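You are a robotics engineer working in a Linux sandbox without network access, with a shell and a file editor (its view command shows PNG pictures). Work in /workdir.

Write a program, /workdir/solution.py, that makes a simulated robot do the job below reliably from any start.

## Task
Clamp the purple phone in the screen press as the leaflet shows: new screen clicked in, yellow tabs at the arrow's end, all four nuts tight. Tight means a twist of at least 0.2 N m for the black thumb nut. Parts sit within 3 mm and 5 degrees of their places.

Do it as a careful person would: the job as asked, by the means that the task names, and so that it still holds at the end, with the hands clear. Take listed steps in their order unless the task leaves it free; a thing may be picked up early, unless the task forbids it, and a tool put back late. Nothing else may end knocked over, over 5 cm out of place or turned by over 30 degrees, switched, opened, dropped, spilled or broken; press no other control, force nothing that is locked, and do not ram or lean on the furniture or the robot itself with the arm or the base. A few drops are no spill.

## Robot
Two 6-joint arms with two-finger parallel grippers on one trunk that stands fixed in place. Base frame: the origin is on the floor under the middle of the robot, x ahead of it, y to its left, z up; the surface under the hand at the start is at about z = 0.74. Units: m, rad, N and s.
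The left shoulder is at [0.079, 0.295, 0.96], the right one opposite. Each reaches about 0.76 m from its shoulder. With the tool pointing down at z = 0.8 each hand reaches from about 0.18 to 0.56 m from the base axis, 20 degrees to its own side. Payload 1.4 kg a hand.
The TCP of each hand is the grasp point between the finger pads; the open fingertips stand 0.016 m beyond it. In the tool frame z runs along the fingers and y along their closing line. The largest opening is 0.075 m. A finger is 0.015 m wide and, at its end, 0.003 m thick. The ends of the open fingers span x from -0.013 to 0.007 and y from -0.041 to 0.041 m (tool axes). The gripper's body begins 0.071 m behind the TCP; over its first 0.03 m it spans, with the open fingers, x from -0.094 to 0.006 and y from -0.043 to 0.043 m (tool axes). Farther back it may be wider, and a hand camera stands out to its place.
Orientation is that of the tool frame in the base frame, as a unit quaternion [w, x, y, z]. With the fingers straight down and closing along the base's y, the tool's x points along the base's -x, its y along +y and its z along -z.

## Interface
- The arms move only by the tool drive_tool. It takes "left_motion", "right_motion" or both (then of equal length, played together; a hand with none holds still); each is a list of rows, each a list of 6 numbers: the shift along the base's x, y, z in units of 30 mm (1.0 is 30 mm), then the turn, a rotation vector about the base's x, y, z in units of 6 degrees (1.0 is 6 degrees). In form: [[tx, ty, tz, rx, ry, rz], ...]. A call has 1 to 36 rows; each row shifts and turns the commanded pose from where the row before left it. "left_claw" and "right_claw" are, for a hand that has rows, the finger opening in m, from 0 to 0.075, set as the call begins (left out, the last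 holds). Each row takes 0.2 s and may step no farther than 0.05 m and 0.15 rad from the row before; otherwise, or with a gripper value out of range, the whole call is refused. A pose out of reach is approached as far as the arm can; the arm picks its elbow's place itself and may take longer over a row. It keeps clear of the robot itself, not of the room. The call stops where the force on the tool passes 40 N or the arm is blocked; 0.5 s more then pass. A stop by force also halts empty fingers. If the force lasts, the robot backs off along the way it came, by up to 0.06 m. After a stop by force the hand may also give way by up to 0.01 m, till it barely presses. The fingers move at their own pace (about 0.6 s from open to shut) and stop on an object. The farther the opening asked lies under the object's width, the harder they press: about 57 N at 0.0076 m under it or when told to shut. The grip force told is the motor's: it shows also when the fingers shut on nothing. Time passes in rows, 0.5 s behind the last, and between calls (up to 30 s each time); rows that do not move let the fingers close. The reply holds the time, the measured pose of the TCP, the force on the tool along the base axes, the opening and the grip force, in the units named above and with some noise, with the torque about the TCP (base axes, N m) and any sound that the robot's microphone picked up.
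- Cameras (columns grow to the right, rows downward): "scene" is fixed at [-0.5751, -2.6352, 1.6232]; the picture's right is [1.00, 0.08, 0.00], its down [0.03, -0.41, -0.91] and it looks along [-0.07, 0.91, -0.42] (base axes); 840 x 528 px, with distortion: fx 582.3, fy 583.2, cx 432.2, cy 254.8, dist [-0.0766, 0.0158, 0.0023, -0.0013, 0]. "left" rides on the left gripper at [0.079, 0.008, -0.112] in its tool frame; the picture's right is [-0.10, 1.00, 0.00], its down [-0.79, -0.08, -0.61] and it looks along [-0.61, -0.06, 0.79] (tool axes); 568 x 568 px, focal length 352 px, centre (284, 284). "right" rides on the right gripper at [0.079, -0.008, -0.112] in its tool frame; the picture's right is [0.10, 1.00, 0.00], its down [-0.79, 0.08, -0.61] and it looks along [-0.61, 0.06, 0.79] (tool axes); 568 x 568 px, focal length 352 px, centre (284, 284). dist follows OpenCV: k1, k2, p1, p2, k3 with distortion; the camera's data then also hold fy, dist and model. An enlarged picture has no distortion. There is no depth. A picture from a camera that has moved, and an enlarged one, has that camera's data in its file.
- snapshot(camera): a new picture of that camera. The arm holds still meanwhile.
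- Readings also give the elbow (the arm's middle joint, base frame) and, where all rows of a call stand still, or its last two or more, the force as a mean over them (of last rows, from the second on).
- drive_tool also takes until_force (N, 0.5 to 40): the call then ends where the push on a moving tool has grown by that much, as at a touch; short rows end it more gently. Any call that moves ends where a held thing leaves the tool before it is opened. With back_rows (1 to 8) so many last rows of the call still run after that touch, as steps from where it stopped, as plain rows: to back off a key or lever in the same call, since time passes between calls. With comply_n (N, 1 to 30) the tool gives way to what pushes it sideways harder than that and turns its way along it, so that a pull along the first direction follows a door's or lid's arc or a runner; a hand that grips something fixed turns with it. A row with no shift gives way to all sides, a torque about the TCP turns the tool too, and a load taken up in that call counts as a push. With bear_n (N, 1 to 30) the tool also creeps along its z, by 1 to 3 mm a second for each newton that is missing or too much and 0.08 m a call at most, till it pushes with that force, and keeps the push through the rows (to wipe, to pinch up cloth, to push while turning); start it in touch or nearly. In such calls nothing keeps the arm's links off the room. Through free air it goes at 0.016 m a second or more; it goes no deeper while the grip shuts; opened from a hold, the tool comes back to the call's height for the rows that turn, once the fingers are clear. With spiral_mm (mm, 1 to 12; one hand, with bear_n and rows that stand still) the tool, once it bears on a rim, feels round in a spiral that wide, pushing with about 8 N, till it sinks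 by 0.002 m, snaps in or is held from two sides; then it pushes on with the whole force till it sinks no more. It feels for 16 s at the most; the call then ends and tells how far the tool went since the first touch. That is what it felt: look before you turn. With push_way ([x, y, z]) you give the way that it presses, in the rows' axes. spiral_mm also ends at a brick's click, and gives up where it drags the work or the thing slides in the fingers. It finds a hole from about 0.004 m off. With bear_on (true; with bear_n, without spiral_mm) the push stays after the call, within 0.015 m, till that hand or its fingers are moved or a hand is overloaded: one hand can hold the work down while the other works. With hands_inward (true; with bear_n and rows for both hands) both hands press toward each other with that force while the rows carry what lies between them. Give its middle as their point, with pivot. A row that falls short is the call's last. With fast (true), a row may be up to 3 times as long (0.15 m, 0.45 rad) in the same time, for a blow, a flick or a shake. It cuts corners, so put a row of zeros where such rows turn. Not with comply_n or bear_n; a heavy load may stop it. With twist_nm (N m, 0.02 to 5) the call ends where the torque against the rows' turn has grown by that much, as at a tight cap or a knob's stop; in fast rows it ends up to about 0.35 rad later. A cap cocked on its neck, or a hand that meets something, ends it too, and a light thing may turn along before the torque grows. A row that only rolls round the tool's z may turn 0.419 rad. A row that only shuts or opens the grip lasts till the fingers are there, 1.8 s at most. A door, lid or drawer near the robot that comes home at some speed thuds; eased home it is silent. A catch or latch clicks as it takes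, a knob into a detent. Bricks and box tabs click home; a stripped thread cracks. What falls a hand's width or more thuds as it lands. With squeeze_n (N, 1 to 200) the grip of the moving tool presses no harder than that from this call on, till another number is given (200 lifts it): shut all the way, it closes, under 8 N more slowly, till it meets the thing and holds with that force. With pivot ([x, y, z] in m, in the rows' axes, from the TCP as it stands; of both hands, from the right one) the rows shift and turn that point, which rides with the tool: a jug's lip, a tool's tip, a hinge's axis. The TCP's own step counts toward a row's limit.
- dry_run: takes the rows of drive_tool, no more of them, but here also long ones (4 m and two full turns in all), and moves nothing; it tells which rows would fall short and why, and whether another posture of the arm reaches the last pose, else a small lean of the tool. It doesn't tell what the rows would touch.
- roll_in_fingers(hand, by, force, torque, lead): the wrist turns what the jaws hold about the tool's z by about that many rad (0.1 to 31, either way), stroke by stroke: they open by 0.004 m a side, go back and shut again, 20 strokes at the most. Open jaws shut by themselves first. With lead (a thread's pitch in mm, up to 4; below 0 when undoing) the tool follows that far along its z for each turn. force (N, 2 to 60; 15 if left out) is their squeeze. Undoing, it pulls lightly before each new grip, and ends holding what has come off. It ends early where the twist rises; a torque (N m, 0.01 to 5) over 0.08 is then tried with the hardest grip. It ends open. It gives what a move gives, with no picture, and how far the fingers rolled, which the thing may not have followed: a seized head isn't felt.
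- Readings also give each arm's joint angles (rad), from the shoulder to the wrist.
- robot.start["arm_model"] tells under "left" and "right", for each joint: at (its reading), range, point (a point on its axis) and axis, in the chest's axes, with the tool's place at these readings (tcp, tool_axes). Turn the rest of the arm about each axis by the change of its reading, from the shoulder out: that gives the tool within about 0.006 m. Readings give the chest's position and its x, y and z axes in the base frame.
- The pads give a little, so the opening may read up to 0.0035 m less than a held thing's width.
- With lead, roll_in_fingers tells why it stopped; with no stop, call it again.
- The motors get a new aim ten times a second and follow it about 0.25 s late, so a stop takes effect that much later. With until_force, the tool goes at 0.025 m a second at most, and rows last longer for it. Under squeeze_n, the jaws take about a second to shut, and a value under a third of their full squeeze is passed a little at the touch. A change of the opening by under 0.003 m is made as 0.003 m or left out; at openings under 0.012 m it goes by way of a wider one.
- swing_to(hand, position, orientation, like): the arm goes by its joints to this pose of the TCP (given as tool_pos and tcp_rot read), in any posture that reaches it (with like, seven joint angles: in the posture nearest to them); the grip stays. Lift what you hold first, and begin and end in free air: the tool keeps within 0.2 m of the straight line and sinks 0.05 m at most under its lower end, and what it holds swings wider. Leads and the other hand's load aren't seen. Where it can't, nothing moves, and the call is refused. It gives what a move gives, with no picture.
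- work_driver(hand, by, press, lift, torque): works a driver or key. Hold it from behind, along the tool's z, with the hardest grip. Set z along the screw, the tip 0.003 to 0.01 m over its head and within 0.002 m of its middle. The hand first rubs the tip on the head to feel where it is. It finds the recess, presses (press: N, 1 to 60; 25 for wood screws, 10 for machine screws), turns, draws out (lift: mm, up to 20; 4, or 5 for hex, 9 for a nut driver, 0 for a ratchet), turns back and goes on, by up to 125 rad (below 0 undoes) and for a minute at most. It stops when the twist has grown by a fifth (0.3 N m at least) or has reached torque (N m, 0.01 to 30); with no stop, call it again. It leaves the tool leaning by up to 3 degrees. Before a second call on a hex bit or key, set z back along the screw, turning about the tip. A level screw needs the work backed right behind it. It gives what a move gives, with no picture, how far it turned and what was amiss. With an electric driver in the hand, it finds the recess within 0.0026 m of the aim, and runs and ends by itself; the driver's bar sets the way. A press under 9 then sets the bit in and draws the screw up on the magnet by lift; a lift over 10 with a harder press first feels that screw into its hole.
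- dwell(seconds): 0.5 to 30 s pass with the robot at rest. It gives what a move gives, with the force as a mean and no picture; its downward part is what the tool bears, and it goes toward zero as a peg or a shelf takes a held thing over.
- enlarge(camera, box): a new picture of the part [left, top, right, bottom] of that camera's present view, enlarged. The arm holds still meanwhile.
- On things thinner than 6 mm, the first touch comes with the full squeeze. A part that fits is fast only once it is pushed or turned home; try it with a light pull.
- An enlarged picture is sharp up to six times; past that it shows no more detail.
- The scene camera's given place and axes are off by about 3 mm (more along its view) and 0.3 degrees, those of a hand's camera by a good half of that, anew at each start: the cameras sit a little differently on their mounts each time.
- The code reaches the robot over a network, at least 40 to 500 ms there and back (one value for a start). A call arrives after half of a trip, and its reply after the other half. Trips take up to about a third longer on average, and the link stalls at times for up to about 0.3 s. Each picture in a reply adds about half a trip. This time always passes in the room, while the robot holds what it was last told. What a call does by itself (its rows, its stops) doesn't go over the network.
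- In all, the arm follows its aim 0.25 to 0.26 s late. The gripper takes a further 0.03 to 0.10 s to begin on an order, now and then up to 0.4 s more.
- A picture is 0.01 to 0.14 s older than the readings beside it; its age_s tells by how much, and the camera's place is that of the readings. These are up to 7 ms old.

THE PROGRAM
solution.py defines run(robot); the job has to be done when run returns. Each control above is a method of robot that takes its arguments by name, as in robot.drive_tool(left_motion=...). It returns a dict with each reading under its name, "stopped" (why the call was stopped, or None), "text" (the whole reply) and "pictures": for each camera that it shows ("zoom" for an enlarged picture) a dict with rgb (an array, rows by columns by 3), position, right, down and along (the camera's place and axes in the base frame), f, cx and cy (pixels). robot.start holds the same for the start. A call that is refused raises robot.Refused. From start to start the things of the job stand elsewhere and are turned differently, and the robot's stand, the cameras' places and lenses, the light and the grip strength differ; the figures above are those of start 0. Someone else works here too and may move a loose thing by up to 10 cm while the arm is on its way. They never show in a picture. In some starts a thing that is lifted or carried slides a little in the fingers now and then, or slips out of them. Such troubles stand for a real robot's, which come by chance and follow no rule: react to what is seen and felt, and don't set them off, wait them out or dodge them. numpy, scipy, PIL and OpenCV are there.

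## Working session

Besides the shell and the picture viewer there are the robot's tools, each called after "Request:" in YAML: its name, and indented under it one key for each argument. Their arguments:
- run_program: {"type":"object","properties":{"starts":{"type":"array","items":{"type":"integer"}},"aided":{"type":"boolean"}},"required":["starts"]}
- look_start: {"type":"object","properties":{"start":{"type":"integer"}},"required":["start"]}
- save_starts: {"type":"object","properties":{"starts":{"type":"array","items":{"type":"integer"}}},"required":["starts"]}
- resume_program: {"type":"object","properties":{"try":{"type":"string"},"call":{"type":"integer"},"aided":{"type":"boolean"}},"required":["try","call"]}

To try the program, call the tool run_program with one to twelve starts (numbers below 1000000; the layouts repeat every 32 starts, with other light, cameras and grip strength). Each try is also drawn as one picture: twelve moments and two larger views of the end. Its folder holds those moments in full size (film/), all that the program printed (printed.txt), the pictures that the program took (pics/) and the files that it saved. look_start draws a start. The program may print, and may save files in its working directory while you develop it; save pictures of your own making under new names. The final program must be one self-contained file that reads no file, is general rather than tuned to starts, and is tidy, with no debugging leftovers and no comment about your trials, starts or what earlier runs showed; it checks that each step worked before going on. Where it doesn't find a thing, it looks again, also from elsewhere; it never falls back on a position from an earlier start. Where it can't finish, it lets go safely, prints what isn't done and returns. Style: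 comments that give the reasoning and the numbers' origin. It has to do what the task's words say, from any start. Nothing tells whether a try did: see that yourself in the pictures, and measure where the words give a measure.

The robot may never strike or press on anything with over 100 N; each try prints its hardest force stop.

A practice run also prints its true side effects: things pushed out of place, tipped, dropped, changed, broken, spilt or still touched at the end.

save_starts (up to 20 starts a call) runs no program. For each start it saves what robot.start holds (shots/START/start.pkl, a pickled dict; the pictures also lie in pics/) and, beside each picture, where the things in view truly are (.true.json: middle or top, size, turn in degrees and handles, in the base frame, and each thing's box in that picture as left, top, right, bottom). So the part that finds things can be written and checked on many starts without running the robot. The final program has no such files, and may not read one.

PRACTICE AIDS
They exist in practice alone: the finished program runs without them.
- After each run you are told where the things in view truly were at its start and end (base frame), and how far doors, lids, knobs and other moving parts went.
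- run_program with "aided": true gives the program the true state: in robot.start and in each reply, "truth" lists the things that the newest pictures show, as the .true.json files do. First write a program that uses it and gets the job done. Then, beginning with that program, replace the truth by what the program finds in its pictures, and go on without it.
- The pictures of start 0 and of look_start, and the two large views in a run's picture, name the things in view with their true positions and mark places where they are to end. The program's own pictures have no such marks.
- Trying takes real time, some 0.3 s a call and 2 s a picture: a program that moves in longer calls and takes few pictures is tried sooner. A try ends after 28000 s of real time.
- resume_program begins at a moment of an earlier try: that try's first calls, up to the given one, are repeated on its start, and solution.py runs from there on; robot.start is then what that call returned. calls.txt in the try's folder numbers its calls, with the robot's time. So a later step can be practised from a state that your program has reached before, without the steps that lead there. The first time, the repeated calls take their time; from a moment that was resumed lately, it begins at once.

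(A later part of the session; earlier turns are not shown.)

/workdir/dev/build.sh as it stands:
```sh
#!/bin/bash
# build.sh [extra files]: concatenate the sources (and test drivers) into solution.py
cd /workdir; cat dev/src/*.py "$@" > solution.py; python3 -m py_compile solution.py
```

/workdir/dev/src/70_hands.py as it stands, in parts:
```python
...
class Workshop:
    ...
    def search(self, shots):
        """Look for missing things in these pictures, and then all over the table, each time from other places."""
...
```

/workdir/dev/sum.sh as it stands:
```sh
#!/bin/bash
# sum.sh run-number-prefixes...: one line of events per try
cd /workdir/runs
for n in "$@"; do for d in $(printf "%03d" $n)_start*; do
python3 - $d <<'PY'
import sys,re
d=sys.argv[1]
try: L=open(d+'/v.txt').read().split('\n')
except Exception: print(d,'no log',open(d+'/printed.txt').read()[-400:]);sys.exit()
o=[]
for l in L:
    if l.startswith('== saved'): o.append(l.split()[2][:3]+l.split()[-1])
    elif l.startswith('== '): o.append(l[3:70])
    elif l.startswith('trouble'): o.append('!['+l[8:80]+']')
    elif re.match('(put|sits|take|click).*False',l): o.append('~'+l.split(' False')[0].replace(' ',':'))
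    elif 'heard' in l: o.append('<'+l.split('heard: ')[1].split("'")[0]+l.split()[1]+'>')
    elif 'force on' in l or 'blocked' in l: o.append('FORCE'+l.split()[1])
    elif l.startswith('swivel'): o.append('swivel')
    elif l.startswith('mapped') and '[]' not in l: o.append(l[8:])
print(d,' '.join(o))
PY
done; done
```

Request:
resume_program:
  try: "077_start64"
  call: 420

```text
start 64: the program ran to its end; ended at 2922 s after 881 calls; force stops 0; side effects: none; picture: runs/080_start64/film.png
truly, at the start (base frame, m): screen press base middle [0.524, 0.173, 0.775], turned -76.0 degrees; purple phone middle [0.328, 0.431, 0.756], turned -87.0 degrees; yellow cushion pad middle [0.508, 0.441, 0.756], turned -87.0 degrees; pressure plate middle [0.558, -0.112, 0.757], turned -96.0 degrees; blue end stop middle [0.381, 0.167, 0.753], turned -36.0 degrees; red clamp bar middle [0.484, -0.105, 0.757], turned -96.0 degrees; blue end stop middle [0.292, 0.186, 0.753], turned 172.0 degrees; red clamp bar middle [0.429, -0.099, 0.757], turned -96.0 degrees; new black screen middle [0.418, 0.436, 0.753], turned -87.0 degrees; black thumb nut middle [0.363, 0.092, 0.748], turned 56.0 degrees; black thumb nut middle [0.295, -0.012, 0.748], turned -76.0 degrees; black thumb nut middle [0.366, -0.12, 0.753], turned -96.0 degrees; black thumb nut middle [0.278, -0.194, 0.748], turned 166.0 degrees; clamp rest middle [0.469, -0.103, 0.746], turned -96.0 degrees; phone rest middle [0.418, 0.436, 0.746], turned -87.0 degrees
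truly, at the end (base frame, m): screen press base middle [0.524, 0.173, 0.775], turned -76.0 degrees; purple phone middle [0.525, 0.174, 0.766], turned -76.0 degrees; yellow cushion pad middle [0.524, 0.173, 0.774], turned 104.0 degrees; pressure plate middle [0.524, 0.174, 0.783], turned 104.0 degrees; blue end stop middle [0.541, 0.107, 0.769], turned -77.0 degrees; red clamp bar middle [0.533, 0.139, 0.793], turned -166.0 degrees; blue end stop middle [0.509, 0.24, 0.769], turned 104.0 degrees; red clamp bar middle [0.517, 0.208, 0.793], turned 13.0 degrees; black thumb nut middle [0.578, 0.149, 0.806], turned -43.0 degrees; black thumb nut middle [0.561, 0.219, 0.806], turned -143.0 degrees; black thumb nut middle [0.471, 0.198, 0.806], turned 15.0 degrees; phone rest middle [0.418, 0.436, 0.746], turned -87.0 degrees; screw stand middle [0.538, -0.54, 0.746], turned -90.0 degrees; knurled thumb screw middle [0.458, -0.685, 0.783], turned -90.0 degrees; yellow rear shell middle [0.458, -0.74, 0.771], turned -90.0 degrees; rugged cellphone middle [0.458, -0.74, 0.766], turned -90.0 degrees
```

```bash
cd /workdir/dev; ./build.sh; python3 unused.py; ./sum.sh 80; python3 - <<'E'
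import re
o=[]
for l in open('/workdir/runs/080_start64/v.txt'):
    if l.startswith('swing'):
        v=[float(x) for x in re.search(r'\[(.*?)\]',l)[1].split()]; o.append('%.0f'%sum(x*x for x in v)**.5)
    elif l.startswith('reach_for'): o.append('R')
    elif l.startswith('  settle'):
        v=[float(x) for x in re.search(r'\[(.*?)\]',l)[1].split()][:3]
        if max(map(abs,v))>2.5: o.append('!%s'%v)
print(' '.join(o))
E
```

```text
once: ['__getattr__']
attr never read set()
long []
080_start64 <pop661> <snap662> tig1298 DONE 1298 1028
R 16 18 17 14 14 17 17 16 14 19 10 16 18 15 14 R 2 3 3 2 2 2 2 2 1 2 R 7 11 10 12 9 8 9 6 10 5 9 12 8 R 2 2 1 2 1 2 1 1 1 1 R R R R R R R R R R R R R R R R R R R R R R R R R R R R R R R R
```

```bash
cd /workdir; cp solution.py dev/final_c.py; tail -22 solution.py; grep -n -i "truth\|pickle\|open(\|BLOB\|Spy" solution.py
```

```text
                self.put_back(arm)
        self.back_off()
        self.use(None)


def run(robot):
    job = Job(Ears(robot))
    steps = [("finding the parts", job.survey), ("bringing the base within reach", job.place_base)]
    steps += [(f"placing the {kind}", partial(job.install, kind)) for kind in ("stop", "phone", "screen")]
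    steps += [("clicking the screen in", job.click_in)]
    steps += [(f"placing the {kind}", partial(job.install, kind)) for kind in ("pad", "plate", "bar", "nut")]
    steps += [("tightening the nuts", job.tighten)]
    try:
        while steps:
            steps[0][1]()
            steps.pop(0)
    except Trouble as trouble:
        print(f"Gave up: {trouble}. Not done: {', '.join(name for name, _ in steps)}.")
    try:
        job.withdraw()
    except Trouble as trouble:
        print(f"The hands may not be clear: {trouble}.")
```

Request:
run_program:
  starts: [76,77,78,79,80,81,82,83,84,85,86,87]

```text
start 76: the program ran to its end; ended at 2799 s after 1201 calls; force stops 0; side effects: none; picture: runs/081_start76/film.png
truly, at the start (base frame, m): screen press base middle [0.496, 0.136, 0.775], turned -62.0 degrees; purple phone middle [0.343, 0.407, 0.756], turned -78.0 degrees; yellow cushion pad middle [0.519, 0.444, 0.756], turned -78.0 degrees; pressure plate middle [0.563, -0.155, 0.757], turned -89.0 degrees; blue end stop middle [0.326, 0.186, 0.753], turned 68.0 degrees; red clamp bar middle [0.488, -0.157, 0.757], turned -89.0 degrees; blue end stop middle [0.322, 0.07, 0.753], turned -180.0 degrees; red clamp bar middle [0.433, -0.158, 0.757], turned -89.0 degrees; new black screen middle [0.431, 0.426, 0.753], turned -78.0 degrees; black thumb nut middle [0.268, 0.033, 0.748], turned -164.0 degrees; black thumb nut middle [0.422, -0.067, 0.753], turned -162.0 degrees; black thumb nut middle [0.276, -0.077, 0.748], turned -28.0 degrees; black thumb nut middle [0.386, -0.169, 0.753], turned -76.0 degrees; clamp rest middle [0.473, -0.157, 0.746], turned -89.0 degrees; phone rest middle [0.431, 0.426, 0.746], turned -78.0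 degrees; leaflet middle [0.751, 0.215, 0.873], turned -96.0 degrees
truly, at the end (base frame, m): screen press base middle [0.496, 0.136, 0.775], turned -62.0 degrees; purple phone middle [0.495, 0.136, 0.766], turned -62.0 degrees; yellow cushion pad middle [0.496, 0.138, 0.774], turned 118.0 degrees; pressure plate middle [0.497, 0.136, 0.783], turned 118.0 degrees; blue end stop middle [0.528, 0.076, 0.769], turned -62.0 degrees; red clamp bar middle [0.514, 0.105, 0.793], turned -152.0 degrees; blue end stop middle [0.463, 0.197, 0.769], turned 118.0 degrees; red clamp bar middle [0.479, 0.167, 0.793], turned 28.0 degrees; new black screen middle [0.495, 0.136, 0.769], turned -61.0 degrees; black thumb nut middle [0.52, 0.19, 0.806], turned 34.0 degrees; black thumb nut middle [0.554, 0.126, 0.806], turned -160.0 degrees; black thumb nut middle [0.473, 0.083, 0.806], turned 164.0 degrees; black thumb nut middle [0.439, 0.146, 0.806], turned 98.0 degrees; phone rest middle [0.431, 0.426, 0.746], turned -78.0 degrees; screw stand middle [0.538, -0.59, 0.746], turned -90.0 degrees; knurled thumb screw middle [0.458, -0.735, 0.783], turned -90.0 degrees

start 77: the program ran to its end; ended at 3105 s after 1294 calls; force stops 0; side effects: none; picture: runs/081_start77/film.png
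truly, at the start (base frame, m): screen press base middle [0.555, 0.175, 0.775], turned -110.0 degrees; purple phone middle [0.385, 0.482, 0.756], turned -89.0 degrees; yellow cushion pad middle [0.565, 0.485, 0.756], turned -89.0 degrees; pressure plate middle [0.596, -0.127, 0.757], turned -92.0 degrees; blue end stop middle [0.41, 0.252, 0.753], turned -76.0 degrees; red clamp bar middle [0.521, -0.124, 0.757], turned -92.0 degrees; blue end stop middle [0.393, 0.137, 0.753], turned 104.0 degrees; red clamp bar middle [0.467, -0.122, 0.757], turned -92.0 degrees; new black screen middle [0.475, 0.484, 0.753], turned -89.0 degrees; black thumb nut middle [0.418, 0.059, 0.748], turned 11.0 degrees; black thumb nut middle [0.369, 0.047, 0.748], turned 109.0 degrees; black thumb nut middle [0.32, -0.134, 0.748], turned 97.0 degrees; black thumb nut middle [0.447, -0.248, 0.753], turned -1.0 degrees; clamp rest middle [0.507, -0.124, 0.746], turned -92.0 degrees; phone rest middle [0.475, 0.484, 0.746], turned -89.0 degrees
truly, at the end (base frame, m): screen press base middle [0.555, 0.175, 0.775], turned -110.0 degrees; purple phone middle [0.554, 0.175, 0.766], turned -110.0 degrees; yellow cushion pad middle [0.555, 0.175, 0.774], turned -110.0 degrees; pressure plate middle [0.554, 0.176, 0.783], turned 70.0 degrees; blue end stop middle [0.578, 0.24, 0.769], turned 70.0 degrees; red clamp bar middle [0.567, 0.21, 0.793], turned -20.0 degrees; blue end stop middle [0.531, 0.111, 0.769], turned -110.0 degrees; red clamp bar middle [0.543, 0.141, 0.793], turned -20.0 degrees; new black screen middle [0.554, 0.175, 0.769], turned -110.0 degrees; black thumb nut middle [0.61, 0.194, 0.806], turned -145.0 degrees; black thumb nut middle [0.586, 0.126, 0.806], turned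 64.0 degrees; black thumb nut middle [0.524, 0.225, 0.806], turned -141.0 degrees; black thumb nut middle [0.499, 0.157, 0.806], turned -109.0 degrees; phone rest middle [0.475, 0.484, 0.746], turned -89.0 degrees; screw stand middle [0.588, -0.54, 0.746], turned -90.0 degrees; yellow rear shell middle [0.508, -0.74, 0.771], turned -90.0 degrees
Setback: the plate slipped out of the fingers.

start 78: the program ran to its end; ended at 3313 s after 1353 calls; force stops 0; side effects: none; picture: runs/081_start78/film.png
truly, at the start (base frame, m): screen press base middle [0.469, 0.28, 0.775], turned 169.0 degrees; purple phone middle [0.332, 0.557, 0.756], turned -93.0 degrees; yellow cushion pad middle [0.512, 0.549, 0.756], turned -93.0 degrees; pressure plate middle [0.555, 0.068, 0.757], turned -88.0 degrees; blue end stop middle [0.305, 0.369, 0.753], turned 94.0 degrees; red clamp bar middle [0.48, 0.065, 0.757], turned -88.0 degrees; blue end stop middle [0.283, 0.18, 0.753], turned 22.0 degrees; red clamp bar middle [0.425, 0.063, 0.757], turned -88.0 degrees; new black screen middle [0.422, 0.553, 0.753], turned -93.0 degrees; black thumb nut middle [0.389, 0.16, 0.753], turned -55.0 degrees; black thumb nut middle [0.364, 0.089, 0.753], turned -88.0 degrees; black thumb nut middle [0.289, 0.057, 0.748], turned -125.0 degrees; black thumb nut middle [0.45, -0.139, 0.748], turned -150.0 degrees; clamp rest middle [0.465, 0.064, 0.746], turned -88.0 degrees; phone rest middle [0.422, 0.553, 0.746], turned -93.0 degrees; leaflet middle [0.766, 0.235, 0.873], turned -96.0 degrees
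truly, at the end (base frame, m): screen press base middle [0.469, 0.28, 0.775], turned 169.0 degrees; purple phone middle [0.468, 0.28, 0.766], turned 169.0 degrees; yellow cushion pad middle [0.469, 0.279, 0.774], turned 169.0 degrees; pressure plate middle [0.469, 0.28, 0.783], turned -10.0 degrees; blue end stop middle [0.536, 0.267, 0.769], turned -10.0 degrees; red clamp bar middle [0.503, 0.274, 0.793], turned 79.0 degrees; blue end stop middle [0.401, 0.293, 0.769], turned 169.0 degrees; red clamp bar middle [0.434, 0.286, 0.793], turned 79.0 degrees; black thumb nut middle [0.496, 0.228, 0.806], turned -38.0 degrees; black thumb nut middle [0.442, 0.332, 0.806], turned -56.0 degrees; black thumb nut middle [0.425, 0.242, 0.806], turned -29.0 degrees; phone rest middle [0.422, 0.553, 0.746], turned -93.0 degrees; knurled thumb screw middle [0.458, -0.585, 0.783], turned -90.0 degrees; yellow rear shell middle [0.458, -0.64, 0.771], turned -90.0 degrees; screw stand middle [0.538, -0.44, 0.746], turned -90.0 degrees; rugged cellphone middle [0.458, -0.64, 0.766], turned -90.0 degrees
Setback: the stop is not where it was.

start 79: the program ran to its end; ended at 2627 s after 1169 calls; force stops 0; side effects: none; picture: runs/081_start79/film.png
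truly, at the start (base frame, m): screen press base middle [0.46, 0.249, 0.775], turned -66.0 degrees; purple phone middle [0.308, 0.509, 0.756], turned -91.0 degrees; yellow cushion pad middle [0.488, 0.507, 0.756], turned -91.0 degrees; pressure plate middle [0.491, -0.032, 0.757], turned -92.0 degrees; blue end stop middle [0.326, 0.273, 0.753], turned -3.0 degrees; red clamp bar middle [0.416, -0.029, 0.757], turned -92.0 degrees; blue end stop middle [0.287, 0.152, 0.753], turned -26.0 degrees; red clamp bar middle [0.361, -0.027, 0.757], turned -92.0 degrees; new black screen middle [0.398, 0.508, 0.753], turned -91.0 degrees; black thumb nut middle [0.222, 0.024, 0.748], turned 151.0 degrees; black thumb nut middle [0.211, -0.052, 0.748], turned -128.0 degrees; black thumb nut middle [0.269, -0.062, 0.753], turned 28.0 degrees; black thumb nut middle [0.308, -0.209, 0.748], turned 66.0 degrees; clamp rest middle [0.401, -0.028, 0.746], turned -92.0 degrees; phone rest middle [0.398, 0.508, 0.746], turned -91.0 degrees; leaflet middle [0.698, 0.226, 0.873], turned -91.0 degrees
truly, at the end (base frame, m): screen press base middle [0.461, 0.249, 0.775], turned -66.0 degrees; purple phone middle [0.459, 0.249, 0.766], turned -66.0 degrees; yellow cushion pad middle [0.46, 0.249, 0.774], turned 114.0 degrees; pressure plate middle [0.461, 0.248, 0.783], turned -66.0 degrees; blue end stop middle [0.488, 0.186, 0.769], turned -66.0 degrees; red clamp bar middle [0.475, 0.216, 0.793], turned 24.0 degrees; blue end stop middle [0.432, 0.312, 0.769], turned 114.0 degrees; red clamp bar middle [0.445, 0.283, 0.793], turned 24.0 degrees; new black screen middle [0.459, 0.249, 0.769], turned -66.0 degrees; black thumb nut middle [0.517, 0.235, 0.806], turned 42.0 degrees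; black thumb nut middle [0.433, 0.198, 0.806], turned -171.0 degrees; black thumb nut middle [0.488, 0.301, 0.806], turned 177.0 degrees; black thumb nut middle [0.404, 0.263, 0.806], turned -97.0 degrees; phone rest middle [0.398, 0.508, 0.746], turned -91.0 degrees; knurled thumb screw middle [0.408, -0.635, 0.783], turned -90.0 degrees; screw stand middle [0.488, -0.49, 0.746], turned -90.0 degrees

start 80: the program ran to its end; ended at 3449 s after 1393 calls; force stops 0; side effects: none; picture: runs/081_start80/film.png
truly, at the start (base frame, m): screen press base middle [0.517, 0.073, 0.775], turned -110.0 degrees; purple phone middle [0.372, 0.341, 0.756], turned -84.0 degrees; yellow cushion pad middle [0.551, 0.36, 0.756], turned -84.0 degrees; pressure plate middle [0.565, -0.193, 0.757], turned -89.0 degrees; blue end stop middle [0.332, 0.084, 0.753], turned 109.0 degrees; red clamp bar middle [0.49, -0.195, 0.757], turned -89.0 degrees; blue end stop middle [0.369, -0.034, 0.753], turned -111.0 degrees; red clamp bar middle [0.435, -0.196, 0.757], turned -89.0 degrees; new black screen middle [0.462, 0.351, 0.753], turned -84.0 degrees; black thumb nut middle [0.435, -0.108, 0.753], turned 89.0 degrees; black thumb nut middle [0.271, -0.2, 0.748], turned 21.0 degrees; black thumb nut middle [0.397, -0.326, 0.753], turned 176.0 degrees; black thumb nut middle [0.273, -0.288, 0.748], turned -17.0 degrees; clamp rest middle [0.475, -0.196, 0.746], turned -89.0 degrees; phone rest middle [0.462, 0.351, 0.746], turned -84.0 degrees
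truly, at the end (base frame, m): screen press base middle [0.517, 0.073, 0.775], turned -110.0 degrees; yellow cushion pad middle [0.519, 0.074, 0.774], turned 71.0 degrees; pressure plate middle [0.519, 0.073, 0.783], turned -110.0 degrees; blue end stop middle [0.494, 0.008, 0.769], turned -111.0 degrees; red clamp bar middle [0.53, 0.107, 0.793], turned -21.0 degrees; blue end stop middle [0.541, 0.138, 0.769], turned 70.0 degrees; red clamp bar middle [0.505, 0.039, 0.793], turned 159.0 degrees; black thumb nut middle [0.573, 0.091, 0.806], turned -27.0 degrees; black thumb nut middle [0.548, 0.023, 0.806], turned -39.0 degrees; black thumb nut middle [0.486, 0.123, 0.806], turned 27.0 degrees; black thumb nut middle [0.461, 0.055, 0.806], turned 123.0 degrees; phone rest middle [0.462, 0.351, 0.746], turned -84.0 degrees; clamp rest middle [0.475, -0.196, 0.746], turned -89.0 degrees; knurled thumb screw middle [0.458, -0.785, 0.783], turned -90.0 degrees
Setback: the nut is not where it was.

start 81: the program ran to its end; ended at 3395 s after 1332 calls; force stops 0; side effects: none; picture: runs/081_start81/film.png
truly, at the start (base frame, m): screen press base middle [0.508, 0.186, 0.775], turned 82.0 degrees; purple phone middle [0.342, 0.478, 0.756], turned -90.0 degrees; yellow cushion pad middle [0.522, 0.478, 0.756], turned -90.0 degrees; pressure plate middle [0.555, -0.064, 0.757], turned -94.0 degrees; blue end stop middle [0.372, 0.244, 0.753], turned -138.0 degrees; red clamp bar middle [0.48, -0.059, 0.757], turned -94.0 degrees; blue end stop middle [0.349, 0.144, 0.753], turned -55.0 degrees; red clamp bar middle [0.426, -0.055, 0.757], turned -94.0 degrees; new black screen middle [0.432, 0.478, 0.753], turned -90.0 degrees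; black thumb nut middle [0.288, 0.036, 0.748], turned 179.0 degrees; black thumb nut middle [0.275, -0.072, 0.748], turned 157.0 degrees; black thumb nut middle [0.313, -0.025, 0.753], turned 94.0 degrees; black thumb nut middle [0.291, -0.154, 0.748], turned -104.0 degrees; clamp rest middle [0.465, -0.058, 0.746], turned -94.0 degrees; phone rest middle [0.432, 0.478, 0.746], turned -90.0 degrees; leaflet middle [0.763, 0.227, 0.873], turned -93.0 degrees
truly, at the end (base frame, m): screen press base middle [0.508, 0.186, 0.775], turned 82.0 degrees; purple phone middle [0.509, 0.186, 0.766], turned 82.0 degrees; yellow cushion pad middle [0.51, 0.188, 0.774], turned 82.0 degrees; pressure plate middle [0.508, 0.186, 0.783], turned -99.0 degrees; blue end stop middle [0.518, 0.254, 0.769], turned 82.0 degrees; red clamp bar middle [0.513, 0.222, 0.793], turned -8.0 degrees; blue end stop middle [0.499, 0.118, 0.769], turned -99.0 degrees; red clamp bar middle [0.502, 0.151, 0.793], turned -8.0 degrees; new black screen middle [0.509, 0.186, 0.769], turned 82.0 degrees; black thumb nut middle [0.559, 0.215, 0.806], turned 138.0 degrees; black thumb nut middle [0.468, 0.228, 0.806], turned -135.0 degrees; black thumb nut middle [0.548, 0.144, 0.806], turned -162.0 degrees; black thumb nut middle [0.457, 0.157, 0.806], turned -39.0 degrees; phone rest middle [0.432, 0.478, 0.746], turned -90.0 degrees; screw stand middle [0.538, -0.54, 0.746], turned -90.0 degrees; yellow rear shell middle [0.458, -0.74, 0.771], turned -90.0 degrees

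start 82: the program ran to its end; ended at 3780 s after 1548 calls; force stops 0; side effects: none; picture: runs/081_start82/film.png
truly, at the start (base frame, m): screen press base middle [0.468, 0.029, 0.775], turned 14.0 degrees; purple phone middle [0.356, 0.353, 0.756], turned -69.0 degrees; yellow cushion pad middle [0.524, 0.418, 0.756], turned -69.0 degrees; pressure plate middle [0.543, -0.18, 0.757], turned -90.0 degrees; blue end stop middle [0.388, 0.167, 0.753], turned -5.0 degrees; red clamp bar middle [0.468, -0.18, 0.757], turned -90.0 degrees; blue end stop middle [0.305, 0.037, 0.753], turned -52.0 degrees; red clamp bar middle [0.413, -0.18, 0.757], turned -90.0 degrees; new black screen middle [0.44, 0.386, 0.753], turned -69.0 degrees; black thumb nut middle [0.282, -0.076, 0.748], turned -42.0 degrees; black thumb nut middle [0.299, -0.132, 0.753], turned -92.0 degrees; black thumb nut middle [0.348, -0.239, 0.753], turned 82.0 degrees; black thumb nut middle [0.3, -0.302, 0.748], turned -16.0 degrees; clamp rest middle [0.453, -0.18, 0.746], turned -90.0 degrees; phone rest middle [0.44, 0.386, 0.746], turned -69.0 degrees; screw stand middle [0.538, -0.64, 0.746], turned -90.0 degrees
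truly, at the end (base frame, m): screen press base middle [0.468, 0.029, 0.775], turned 14.0 degrees; purple phone middle [0.469, 0.029, 0.766], turned 14.0 degrees; yellow cushion pad middle [0.467, 0.028, 0.774], turned -167.0 degrees; pressure plate middle [0.469, 0.031, 0.783], turned -166.0 degrees; blue end stop middle [0.535, 0.046, 0.769], turned 13.0 degrees; red clamp bar middle [0.503, 0.038, 0.793], turned 104.0 degrees; blue end stop middle [0.401, 0.013, 0.769], turned -166.0 degrees; red clamp bar middle [0.434, 0.02, 0.793], turned 103.0 degrees; new black screen middle [0.469, 0.029, 0.769], turned 14.0 degrees; black thumb nut middle [0.514, -0.007, 0.806], turned -109.0 degrees; black thumb nut middle [0.492, 0.082, 0.806], turned -12.0 degrees; black thumb nut middle [0.444, -0.024, 0.806], turned -106.0 degrees; black thumb nut middle [0.422, 0.065, 0.806], turned -72.0 degrees; phone rest middle [0.44, 0.386, 0.746], turned -69.0 degrees; clamp rest middle [0.453, -0.18, 0.746], turned -90.0 degrees; screw stand middle [0.538, -0.64, 0.746], turned -90.0 degrees

start 83: the program ran to its end; ended at 3438 s after 1281 calls; force stops 0; side effects: none; picture: runs/081_start83/film.png
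truly, at the start (base frame, m): screen press base middle [0.549, 0.299, 0.775], turned -96.0 degrees; purple phone middle [0.403, 0.575, 0.756], turned -102.0 degrees; yellow cushion pad middle [0.58, 0.539, 0.756], turned -102.0 degrees; pressure plate middle [0.597, 0.008, 0.757], turned -91.0 degrees; blue end stop middle [0.402, 0.351, 0.753], turned 95.0 degrees; red clamp bar middle [0.522, 0.009, 0.757], turned -91.0 degrees; blue end stop middle [0.416, 0.248, 0.753], turned -60.0 degrees; red clamp bar middle [0.467, 0.01, 0.757], turned -91.0 degrees; new black screen middle [0.492, 0.557, 0.753], turned -102.0 degrees; black thumb nut middle [0.442, 0.181, 0.748], turned 52.0 degrees; black thumb nut middle [0.317, 0.228, 0.748], turned -26.0 degrees; black thumb nut middle [0.328, 0.052, 0.748], turned 158.0 degrees; black thumb nut middle [0.35, -0.087, 0.748], turned -45.0 degrees; clamp rest middle [0.507, 0.01, 0.746], turned -91.0 degrees; phone rest middle [0.492, 0.557, 0.746], turned -102.0 degrees
truly, at the end (base frame, m): screen press base middle [0.549, 0.299, 0.775], turned -96.0 degrees; purple phone middle [0.549, 0.299, 0.766], turned -96.0 degrees; yellow cushion pad middle [0.548, 0.3, 0.774], turned 84.0 degrees; pressure plate middle [0.548, 0.299, 0.783], turned 84.0 degrees; blue end stop middle [0.541, 0.23, 0.769], turned -96.0 degrees; red clamp bar middle [0.553, 0.335, 0.793], turned -7.0 degrees; blue end stop middle [0.556, 0.367, 0.769], turned 83.0 degrees; red clamp bar middle [0.545, 0.263, 0.793], turned -6.0 degrees; black thumb nut middle [0.599, 0.33, 0.806], turned 146.0 degrees; black thumb nut middle [0.591, 0.258, 0.806], turned -48.0 degrees; black thumb nut middle [0.507, 0.34, 0.806], turned -72.0 degrees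; black thumb nut middle [0.499, 0.268, 0.806], turned 94.0 degrees; knurled thumb screw middle [0.508, -0.585, 0.783], turned -90.0 degrees; phone rest middle [0.492, 0.557, 0.746], turned -102.0 degrees; yellow rear shell middle [0.508, -0.64, 0.771], turned -90.0 degrees; rugged cellphone middle [0.508, -0.64, 0.766], turned -90.0 degrees
Setback: the nut is not where it was.

start 84: the program ran to its end; ended at 2698 s after 1130 calls; force stops 0; side effects: none; picture: runs/081_start84/film.png
truly, at the start (base frame, m): screen press base middle [0.453, 0.15, 0.775], turned 102.0 degrees; purple phone middle [0.291, 0.391, 0.756], turned -90.0 degrees; yellow cushion pad middle [0.471, 0.391, 0.756], turned -90.0 degrees; pressure plate middle [0.491, -0.165, 0.757], turned -98.0 degrees; blue end stop middle [0.241, 0.222, 0.753], turned -156.0 degrees; red clamp bar middle [0.416, -0.155, 0.757], turned -98.0 degrees; blue end stop middle [0.28, 0.11, 0.753], turned 174.0 degrees; red clamp bar middle [0.362, -0.147, 0.757], turned -98.0 degrees; new black screen middle [0.381, 0.391, 0.753], turned -90.0 degrees; black thumb nut middle [0.416, -0.002, 0.748], turned -109.0 degrees; black thumb nut middle [0.306, -0.111, 0.753], turned -98.0 degrees; black thumb nut middle [0.279, -0.16, 0.753], turned -112.0 degrees; clamp rest middle [0.402, -0.152, 0.746], turned -98.0 degrees; phone rest middle [0.381, 0.391, 0.746], turned -90.0 degrees; leaflet middle [0.689, 0.046, 0.873], turned -92.0 degrees
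truly, at the end (base frame, m): screen press base middle [0.453, 0.15, 0.775], turned 102.0 degrees; purple phone middle [0.454, 0.151, 0.766], turned 102.0 degrees; yellow cushion pad middle [0.454, 0.149, 0.774], turned 103.0 degrees; pressure plate middle [0.452, 0.15, 0.783], turned 102.0 degrees; blue end stop middle [0.439, 0.218, 0.769], turned 102.0 degrees; red clamp bar middle [0.46, 0.115, 0.793], turned -169.0 degrees; blue end stop middle [0.467, 0.083, 0.769], turned -79.0 degrees; red clamp bar middle [0.445, 0.185, 0.793], turned 11.0 degrees; new black screen middle [0.454, 0.151, 0.769], turned 102.0 degrees; black thumb nut middle [0.505, 0.124, 0.806], turned -25.0 degrees; black thumb nut middle [0.491, 0.195, 0.806], turned -133.0 degrees; black thumb nut middle [0.415, 0.106, 0.806], turned -127.0 degrees; black thumb nut middle [0.4, 0.176, 0.806], turned -27.0 degrees; phone rest middle [0.381, 0.391, 0.746], turned -90.0 degrees; screw stand middle [0.488, -0.59, 0.746], turned -90.0 degrees; knurled thumb screw middle [0.408, -0.735, 0.783], turned -90.0 degrees
Setback: the nut is not where it was.

start 85: the program ran to its end; ended at 3234 s after 1424 calls; force stops 0; side effects: none; picture: runs/081_start85/film.png
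truly, at the start (base frame, m): screen press base middle [0.556, 0.233, 0.775], turned 107.0 degrees; purple phone middle [0.456, 0.514, 0.756], turned -84.0 degrees; yellow cushion pad middle [0.635, 0.534, 0.756], turned -84.0 degrees; pressure plate middle [0.648, -0.044, 0.757], turned -88.0 degrees; blue end stop middle [0.415, 0.259, 0.753], turned -106.0 degrees; red clamp bar middle [0.573, -0.046, 0.757], turned -88.0 degrees; blue end stop middle [0.412, 0.141, 0.753], turned -77.0 degrees; red clamp bar middle [0.518, -0.048, 0.757], turned -88.0 degrees; new black screen middle [0.546, 0.524, 0.753], turned -84.0 degrees; black thumb nut middle [0.459, -0.078, 0.753], turned -88.0 degrees; black thumb nut middle [0.428, -0.15, 0.753], turned 117.0 degrees; phone rest middle [0.546, 0.524, 0.746], turned -84.0 degrees; screw stand middle [0.638, -0.49, 0.746], turned -90.0 degrees; yellow rear shell middle [0.558, -0.69, 0.771], turned -90.0 degrees; rugged cellphone middle [0.558, -0.69, 0.766], turned -90.0 degrees
truly, at the end (base frame, m): screen press base middle [0.556, 0.233, 0.775], turned 107.0 degrees; purple phone middle [0.555, 0.233, 0.766], turned 107.0 degrees; yellow cushion pad middle [0.557, 0.234, 0.774], turned 107.0 degrees; pressure plate middle [0.556, 0.234, 0.783], turned 107.0 degrees; blue end stop middle [0.576, 0.167, 0.769], turned -73.0 degrees; red clamp bar middle [0.545, 0.268, 0.793], turned -164.0 degrees; red clamp bar middle [0.567, 0.199, 0.793], turned 16.0 degrees; new black screen middle [0.555, 0.233, 0.769], turned 107.0 degrees; black thumb nut middle [0.59, 0.281, 0.806], turned -19.0 degrees; black thumb nut middle [0.61, 0.212, 0.806], turned -12.0 degrees; black thumb nut middle [0.522, 0.186, 0.807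], turned -63.0 degrees; black thumb nut middle [0.501, 0.255, 0.807], turned 116.0 degrees; phone rest middle [0.546, 0.524, 0.746], turned -84.0 degrees; screw stand middle [0.638, -0.49, 0.746], turned -90.0 degrees; yellow rear shell middle [0.558, -0.69, 0.771], turned -90.0 degrees; rugged cellphone middle [0.558, -0.69, 0.766], turned -90.0 degrees
Setback: the plate is not where it was.

start 86: the program ran to its end; ended at 3922 s after 1519 calls; force stops 0; side effects: none; picture: runs/081_start86/film.png
truly, at the start (base frame, m): screen press base middle [0.537, 0.238, 0.775], turned 87.0 degrees; purple phone middle [0.372, 0.52, 0.756], turned -84.0 degrees; yellow cushion pad middle [0.551, 0.538, 0.756], turned -84.0 degrees; pressure plate middle [0.561, -0.039, 0.757], turned -86.0 degrees; blue end stop middle [0.383, 0.26, 0.753], turned 134.0 degrees; red clamp bar middle [0.486, -0.045, 0.757], turned -86.0 degrees; blue end stop middle [0.354, 0.358, 0.753], turned 94.0 degrees; red clamp bar middle [0.431, -0.049, 0.757], turned -86.0 degrees; new black screen middle [0.462, 0.529, 0.753], turned -84.0 degrees; black thumb nut middle [0.287, 0.228, 0.748], turned -11.0 degrees; black thumb nut middle [0.386, -0.018, 0.753], turned 89.0 degrees; black thumb nut middle [0.294, -0.006, 0.748], turned -13.0 degrees; black thumb nut middle [0.371, -0.146, 0.753], turned -33.0 degrees; clamp rest middle [0.471, -0.046, 0.746], turned -86.0 degrees; phone rest middle [0.462, 0.529, 0.746], turned -84.0 degrees
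truly, at the end (base frame, m): screen press base middle [0.537, 0.238, 0.775], turned 87.0 degrees; purple phone middle [0.536, 0.238, 0.766], turned 87.0 degrees; yellow cushion pad middle [0.537, 0.236, 0.774], turned -92.0 degrees; pressure plate middle [0.537, 0.237, 0.783], turned -92.0 degrees; blue end stop middle [0.54, 0.307, 0.769], turned 87.0 degrees; red clamp bar middle [0.538, 0.273, 0.793], turned -3.0 degrees; blue end stop middle [0.534, 0.169, 0.769], turned -93.0 degrees; red clamp bar middle [0.535, 0.201, 0.793], turned -3.0 degrees; new black screen middle [0.536, 0.238, 0.769], turned 87.0 degrees; black thumb nut middle [0.581, 0.199, 0.806], turned 119.0 degrees; black thumb nut middle [0.493, 0.276, 0.806], turned -112.0 degrees; black thumb nut middle [0.489, 0.204, 0.806], turned -57.0 degrees; phone rest middle [0.462, 0.529, 0.746], turned -84.0 degrees; screw stand middle [0.538, -0.49, 0.746], turned -90.0 degrees; yellow rear shell middle [0.458, -0.69, 0.771], turned -90.0 degrees; rugged cellphone middle [0.458, -0.69, 0.766], turned -90.0 degrees

start 87: the program ran to its end; ended at 3026 s after 1381 calls; force stops 0; side effects: none; picture: runs/081_start87/film.png
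truly, at the start (base frame, m): screen press base middle [0.544, 0.088, 0.775], turned -8.0 degrees; purple phone middle [0.411, 0.328, 0.756], turned -70.0 degrees; yellow cushion pad middle [0.58, 0.389, 0.756], turned -70.0 degrees; pressure plate middle [0.596, -0.238, 0.757], turned -95.0 degrees; blue end stop middle [0.348, 0.133, 0.753], turned -105.0 degrees; red clamp bar middle [0.522, -0.231, 0.757], turned -95.0 degrees; blue end stop middle [0.383, 0.02, 0.753], turned 19.0 degrees; red clamp bar middle [0.467, -0.226, 0.757], turned -95.0 degrees; new black screen middle [0.496, 0.358, 0.753], turned -70.0 degrees; black thumb nut middle [0.593, -0.025, 0.748], turned 77.0 degrees; black thumb nut middle [0.399, -0.176, 0.753], turned 38.0 degrees; black thumb nut middle [0.405, -0.248, 0.753], turned -95.0 degrees; black thumb nut middle [0.537, -0.36, 0.753], turned -179.0 degrees; phone rest middle [0.496, 0.358, 0.746], turned -70.0 degrees; clamp rest middle [0.507, -0.23, 0.746], turned -95.0 degrees; knurled thumb screw middle [0.508, -0.785, 0.783], turned -90.0 degrees
truly, at the end (base frame, m): screen press base middle [0.509, 0.096, 0.775], turned 2.0 degrees; purple phone middle [0.508, 0.095, 0.766], turned 1.0 degrees; yellow cushion pad middle [0.509, 0.095, 0.774], turned 2.0 degrees; pressure plate middle [0.509, 0.097, 0.783], turned -179.0 degrees; blue end stop middle [0.44, 0.094, 0.769], turned -178.0 degrees; red clamp bar middle [0.473, 0.095, 0.793], turned -88.0 degrees; blue end stop middle [0.578, 0.097, 0.769], turned 2.0 degrees; red clamp bar middle [0.545, 0.097, 0.793], turned 92.0 degrees; black thumb nut middle [0.543, 0.143, 0.806], turned -149.0 degrees; black thumb nut middle [0.474, 0.049, 0.806], turned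 105.0 degrees; black thumb nut middle [0.471, 0.141, 0.806], turned 83.0 degrees; phone rest middle [0.496, 0.358, 0.746], turned -70.0 degrees; clamp rest middle [0.507, -0.23, 0.746], turned -95.0 degrees; screw stand middle [0.588, -0.64, 0.746], turned -90.0 degrees
```

```bash
cd /workdir; cmp solution.py dev/final_c.py && echo same; wc -l solution.py; python3 -m py_compile solution.py && echo compiles; cd dev; cat last.py | head -40; echo ----; cat last2.py | head -40; python3 last.py 081
```

```text
same
2420 solution.py
compiles
import sys,glob,cv2,numpy as np
ims=[]
for d in sorted(glob.glob('/workdir/runs/%s_start*'%sys.argv[1]),key=lambda d:int(d.split('start')[1])):
    f=sorted(glob.glob(d+'/pics/*.png'),key=lambda f:int(f.split('/')[-1].split('_')[0]))
    im=cv2.resize(cv2.imread(f[-2]),(420,420),interpolation=cv2.INTER_AREA)
    cv2.putText(im,d.split('start')[1],(8,28),0,0.9,(0,0,255),2); ims.append(im)
while len(ims)%4: ims.append(ims[0]*0)
cv2.imwrite('/workdir/dev/v.png',np.vstack([np.hstack(ims[i:i+4]) for i in range(0,len(ims),4)]))
----
import sys,glob,cv2,numpy as np
rows=[]
for s in sys.argv[2:]:
    d='/workdir/runs/%s_start%s'%(sys.argv[1],s)
    f=sorted(glob.glob(d+'/pics/*.png'),key=lambda f:int(f.split('/')[-1].split('_')[0]))
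    ims=[cv2.resize(cv2.imread(f[k])[:400],(400,282),interpolation=cv2.INTER_AREA) for k in (-8,-6,-4,-2)]
    cv2.putText(ims[0],s,(8,28),0,0.9,(0,0,255),2); rows.append(np.hstack(ims))
cv2.imwrite('/workdir/dev/v.png',np.vstack(rows))
```

View /workdir/dev/v.png

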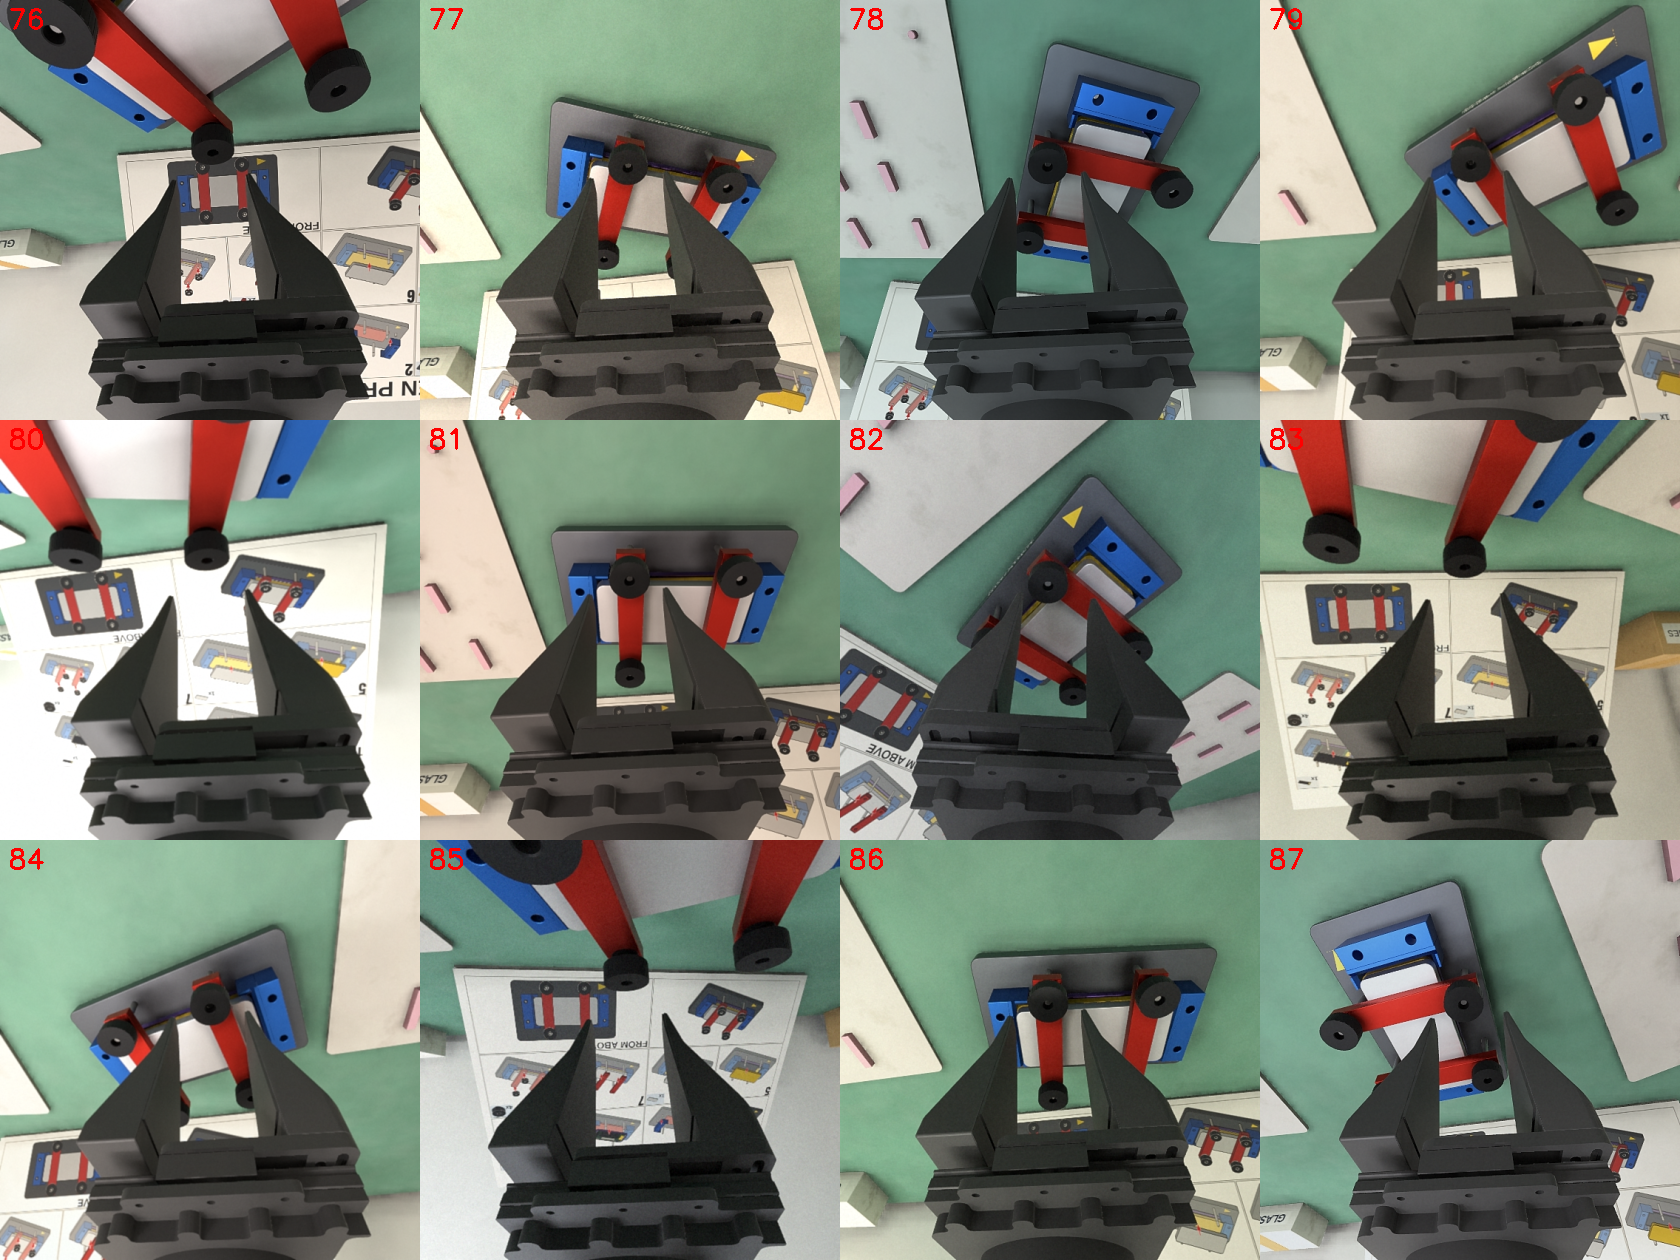

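```bash
cd /workdir/dev; python3 last2.py 081 78 85 86 87; for s in 76 77 78 79 80 81 82 83 84 85 86 87; do echo "== $s"; tail -n 4 /workdir/runs/081_start$s/printed.txt; done
```

```text
== 76
== 77
Setback: the plate slipped out of the fingers.
== 78
Setback: the stop is not where it was.
== 79
== 80
Setback: the nut is not where it was.
== 81
== 82
== 83
Setback: the nut is not where it was.
== 84
Setback: the nut is not where it was.
== 85
Setback: the plate is not where it was.
== 86
== 87
```

View /workdir/dev/v.png

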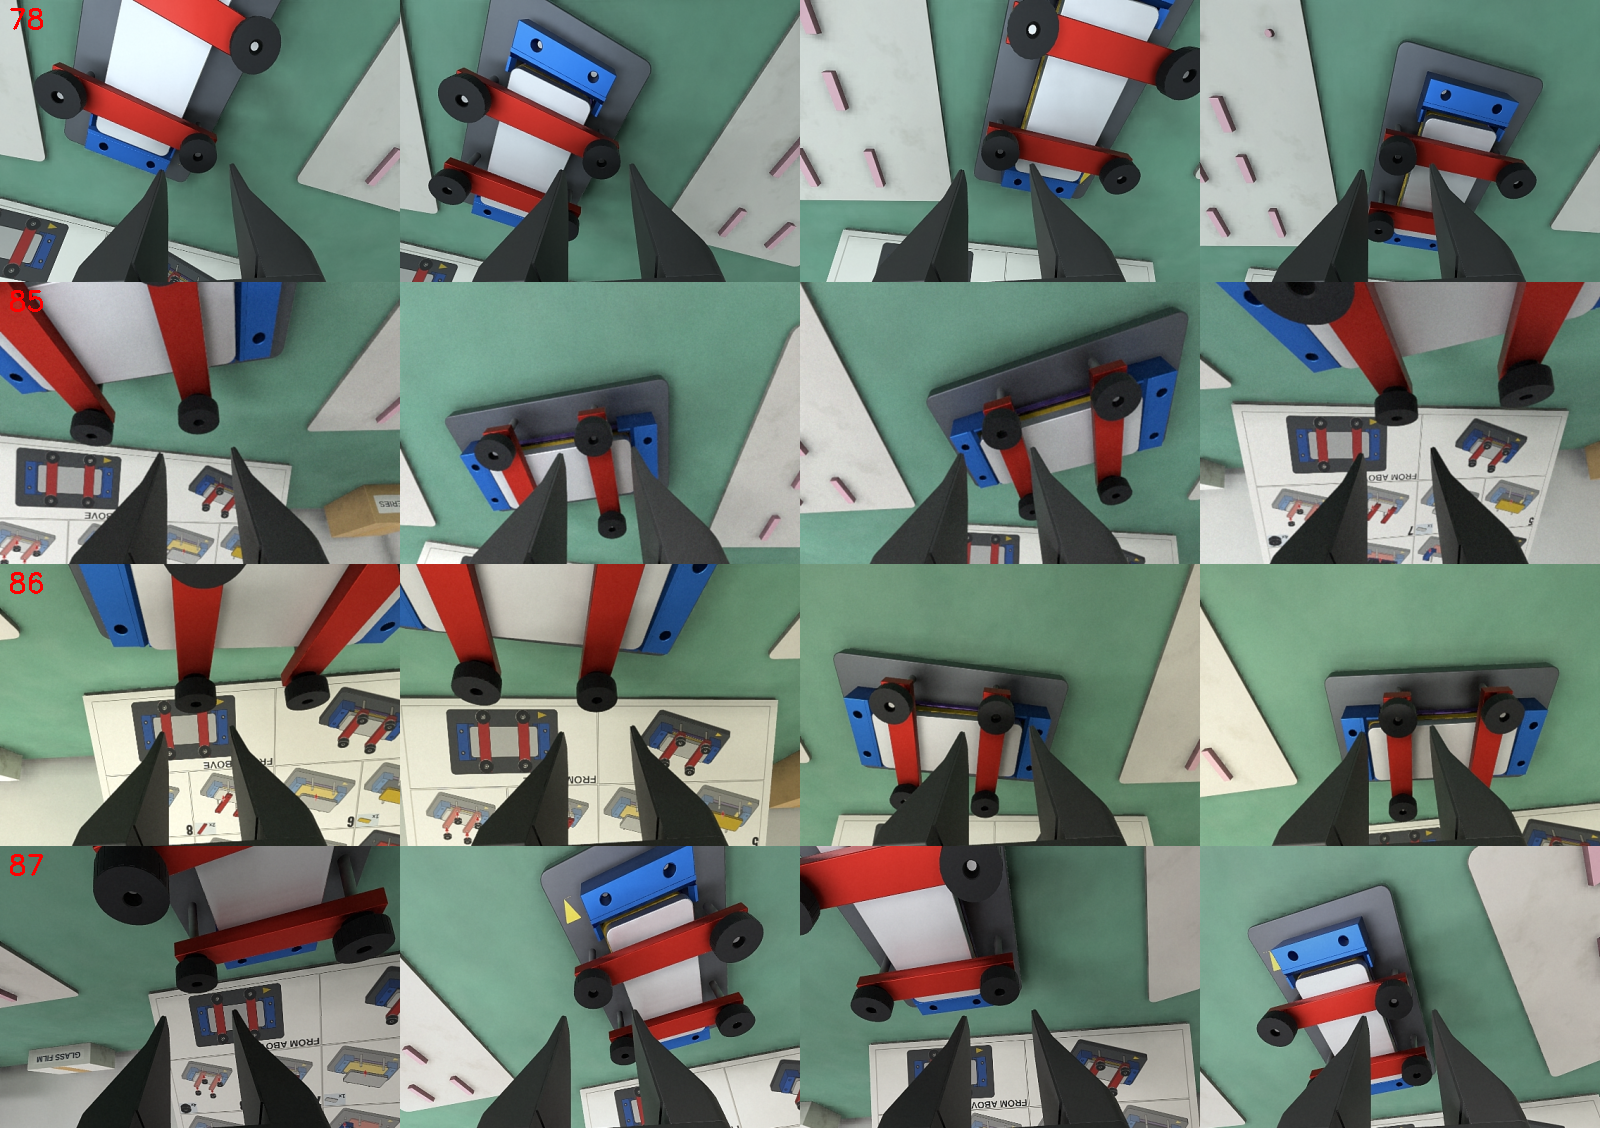

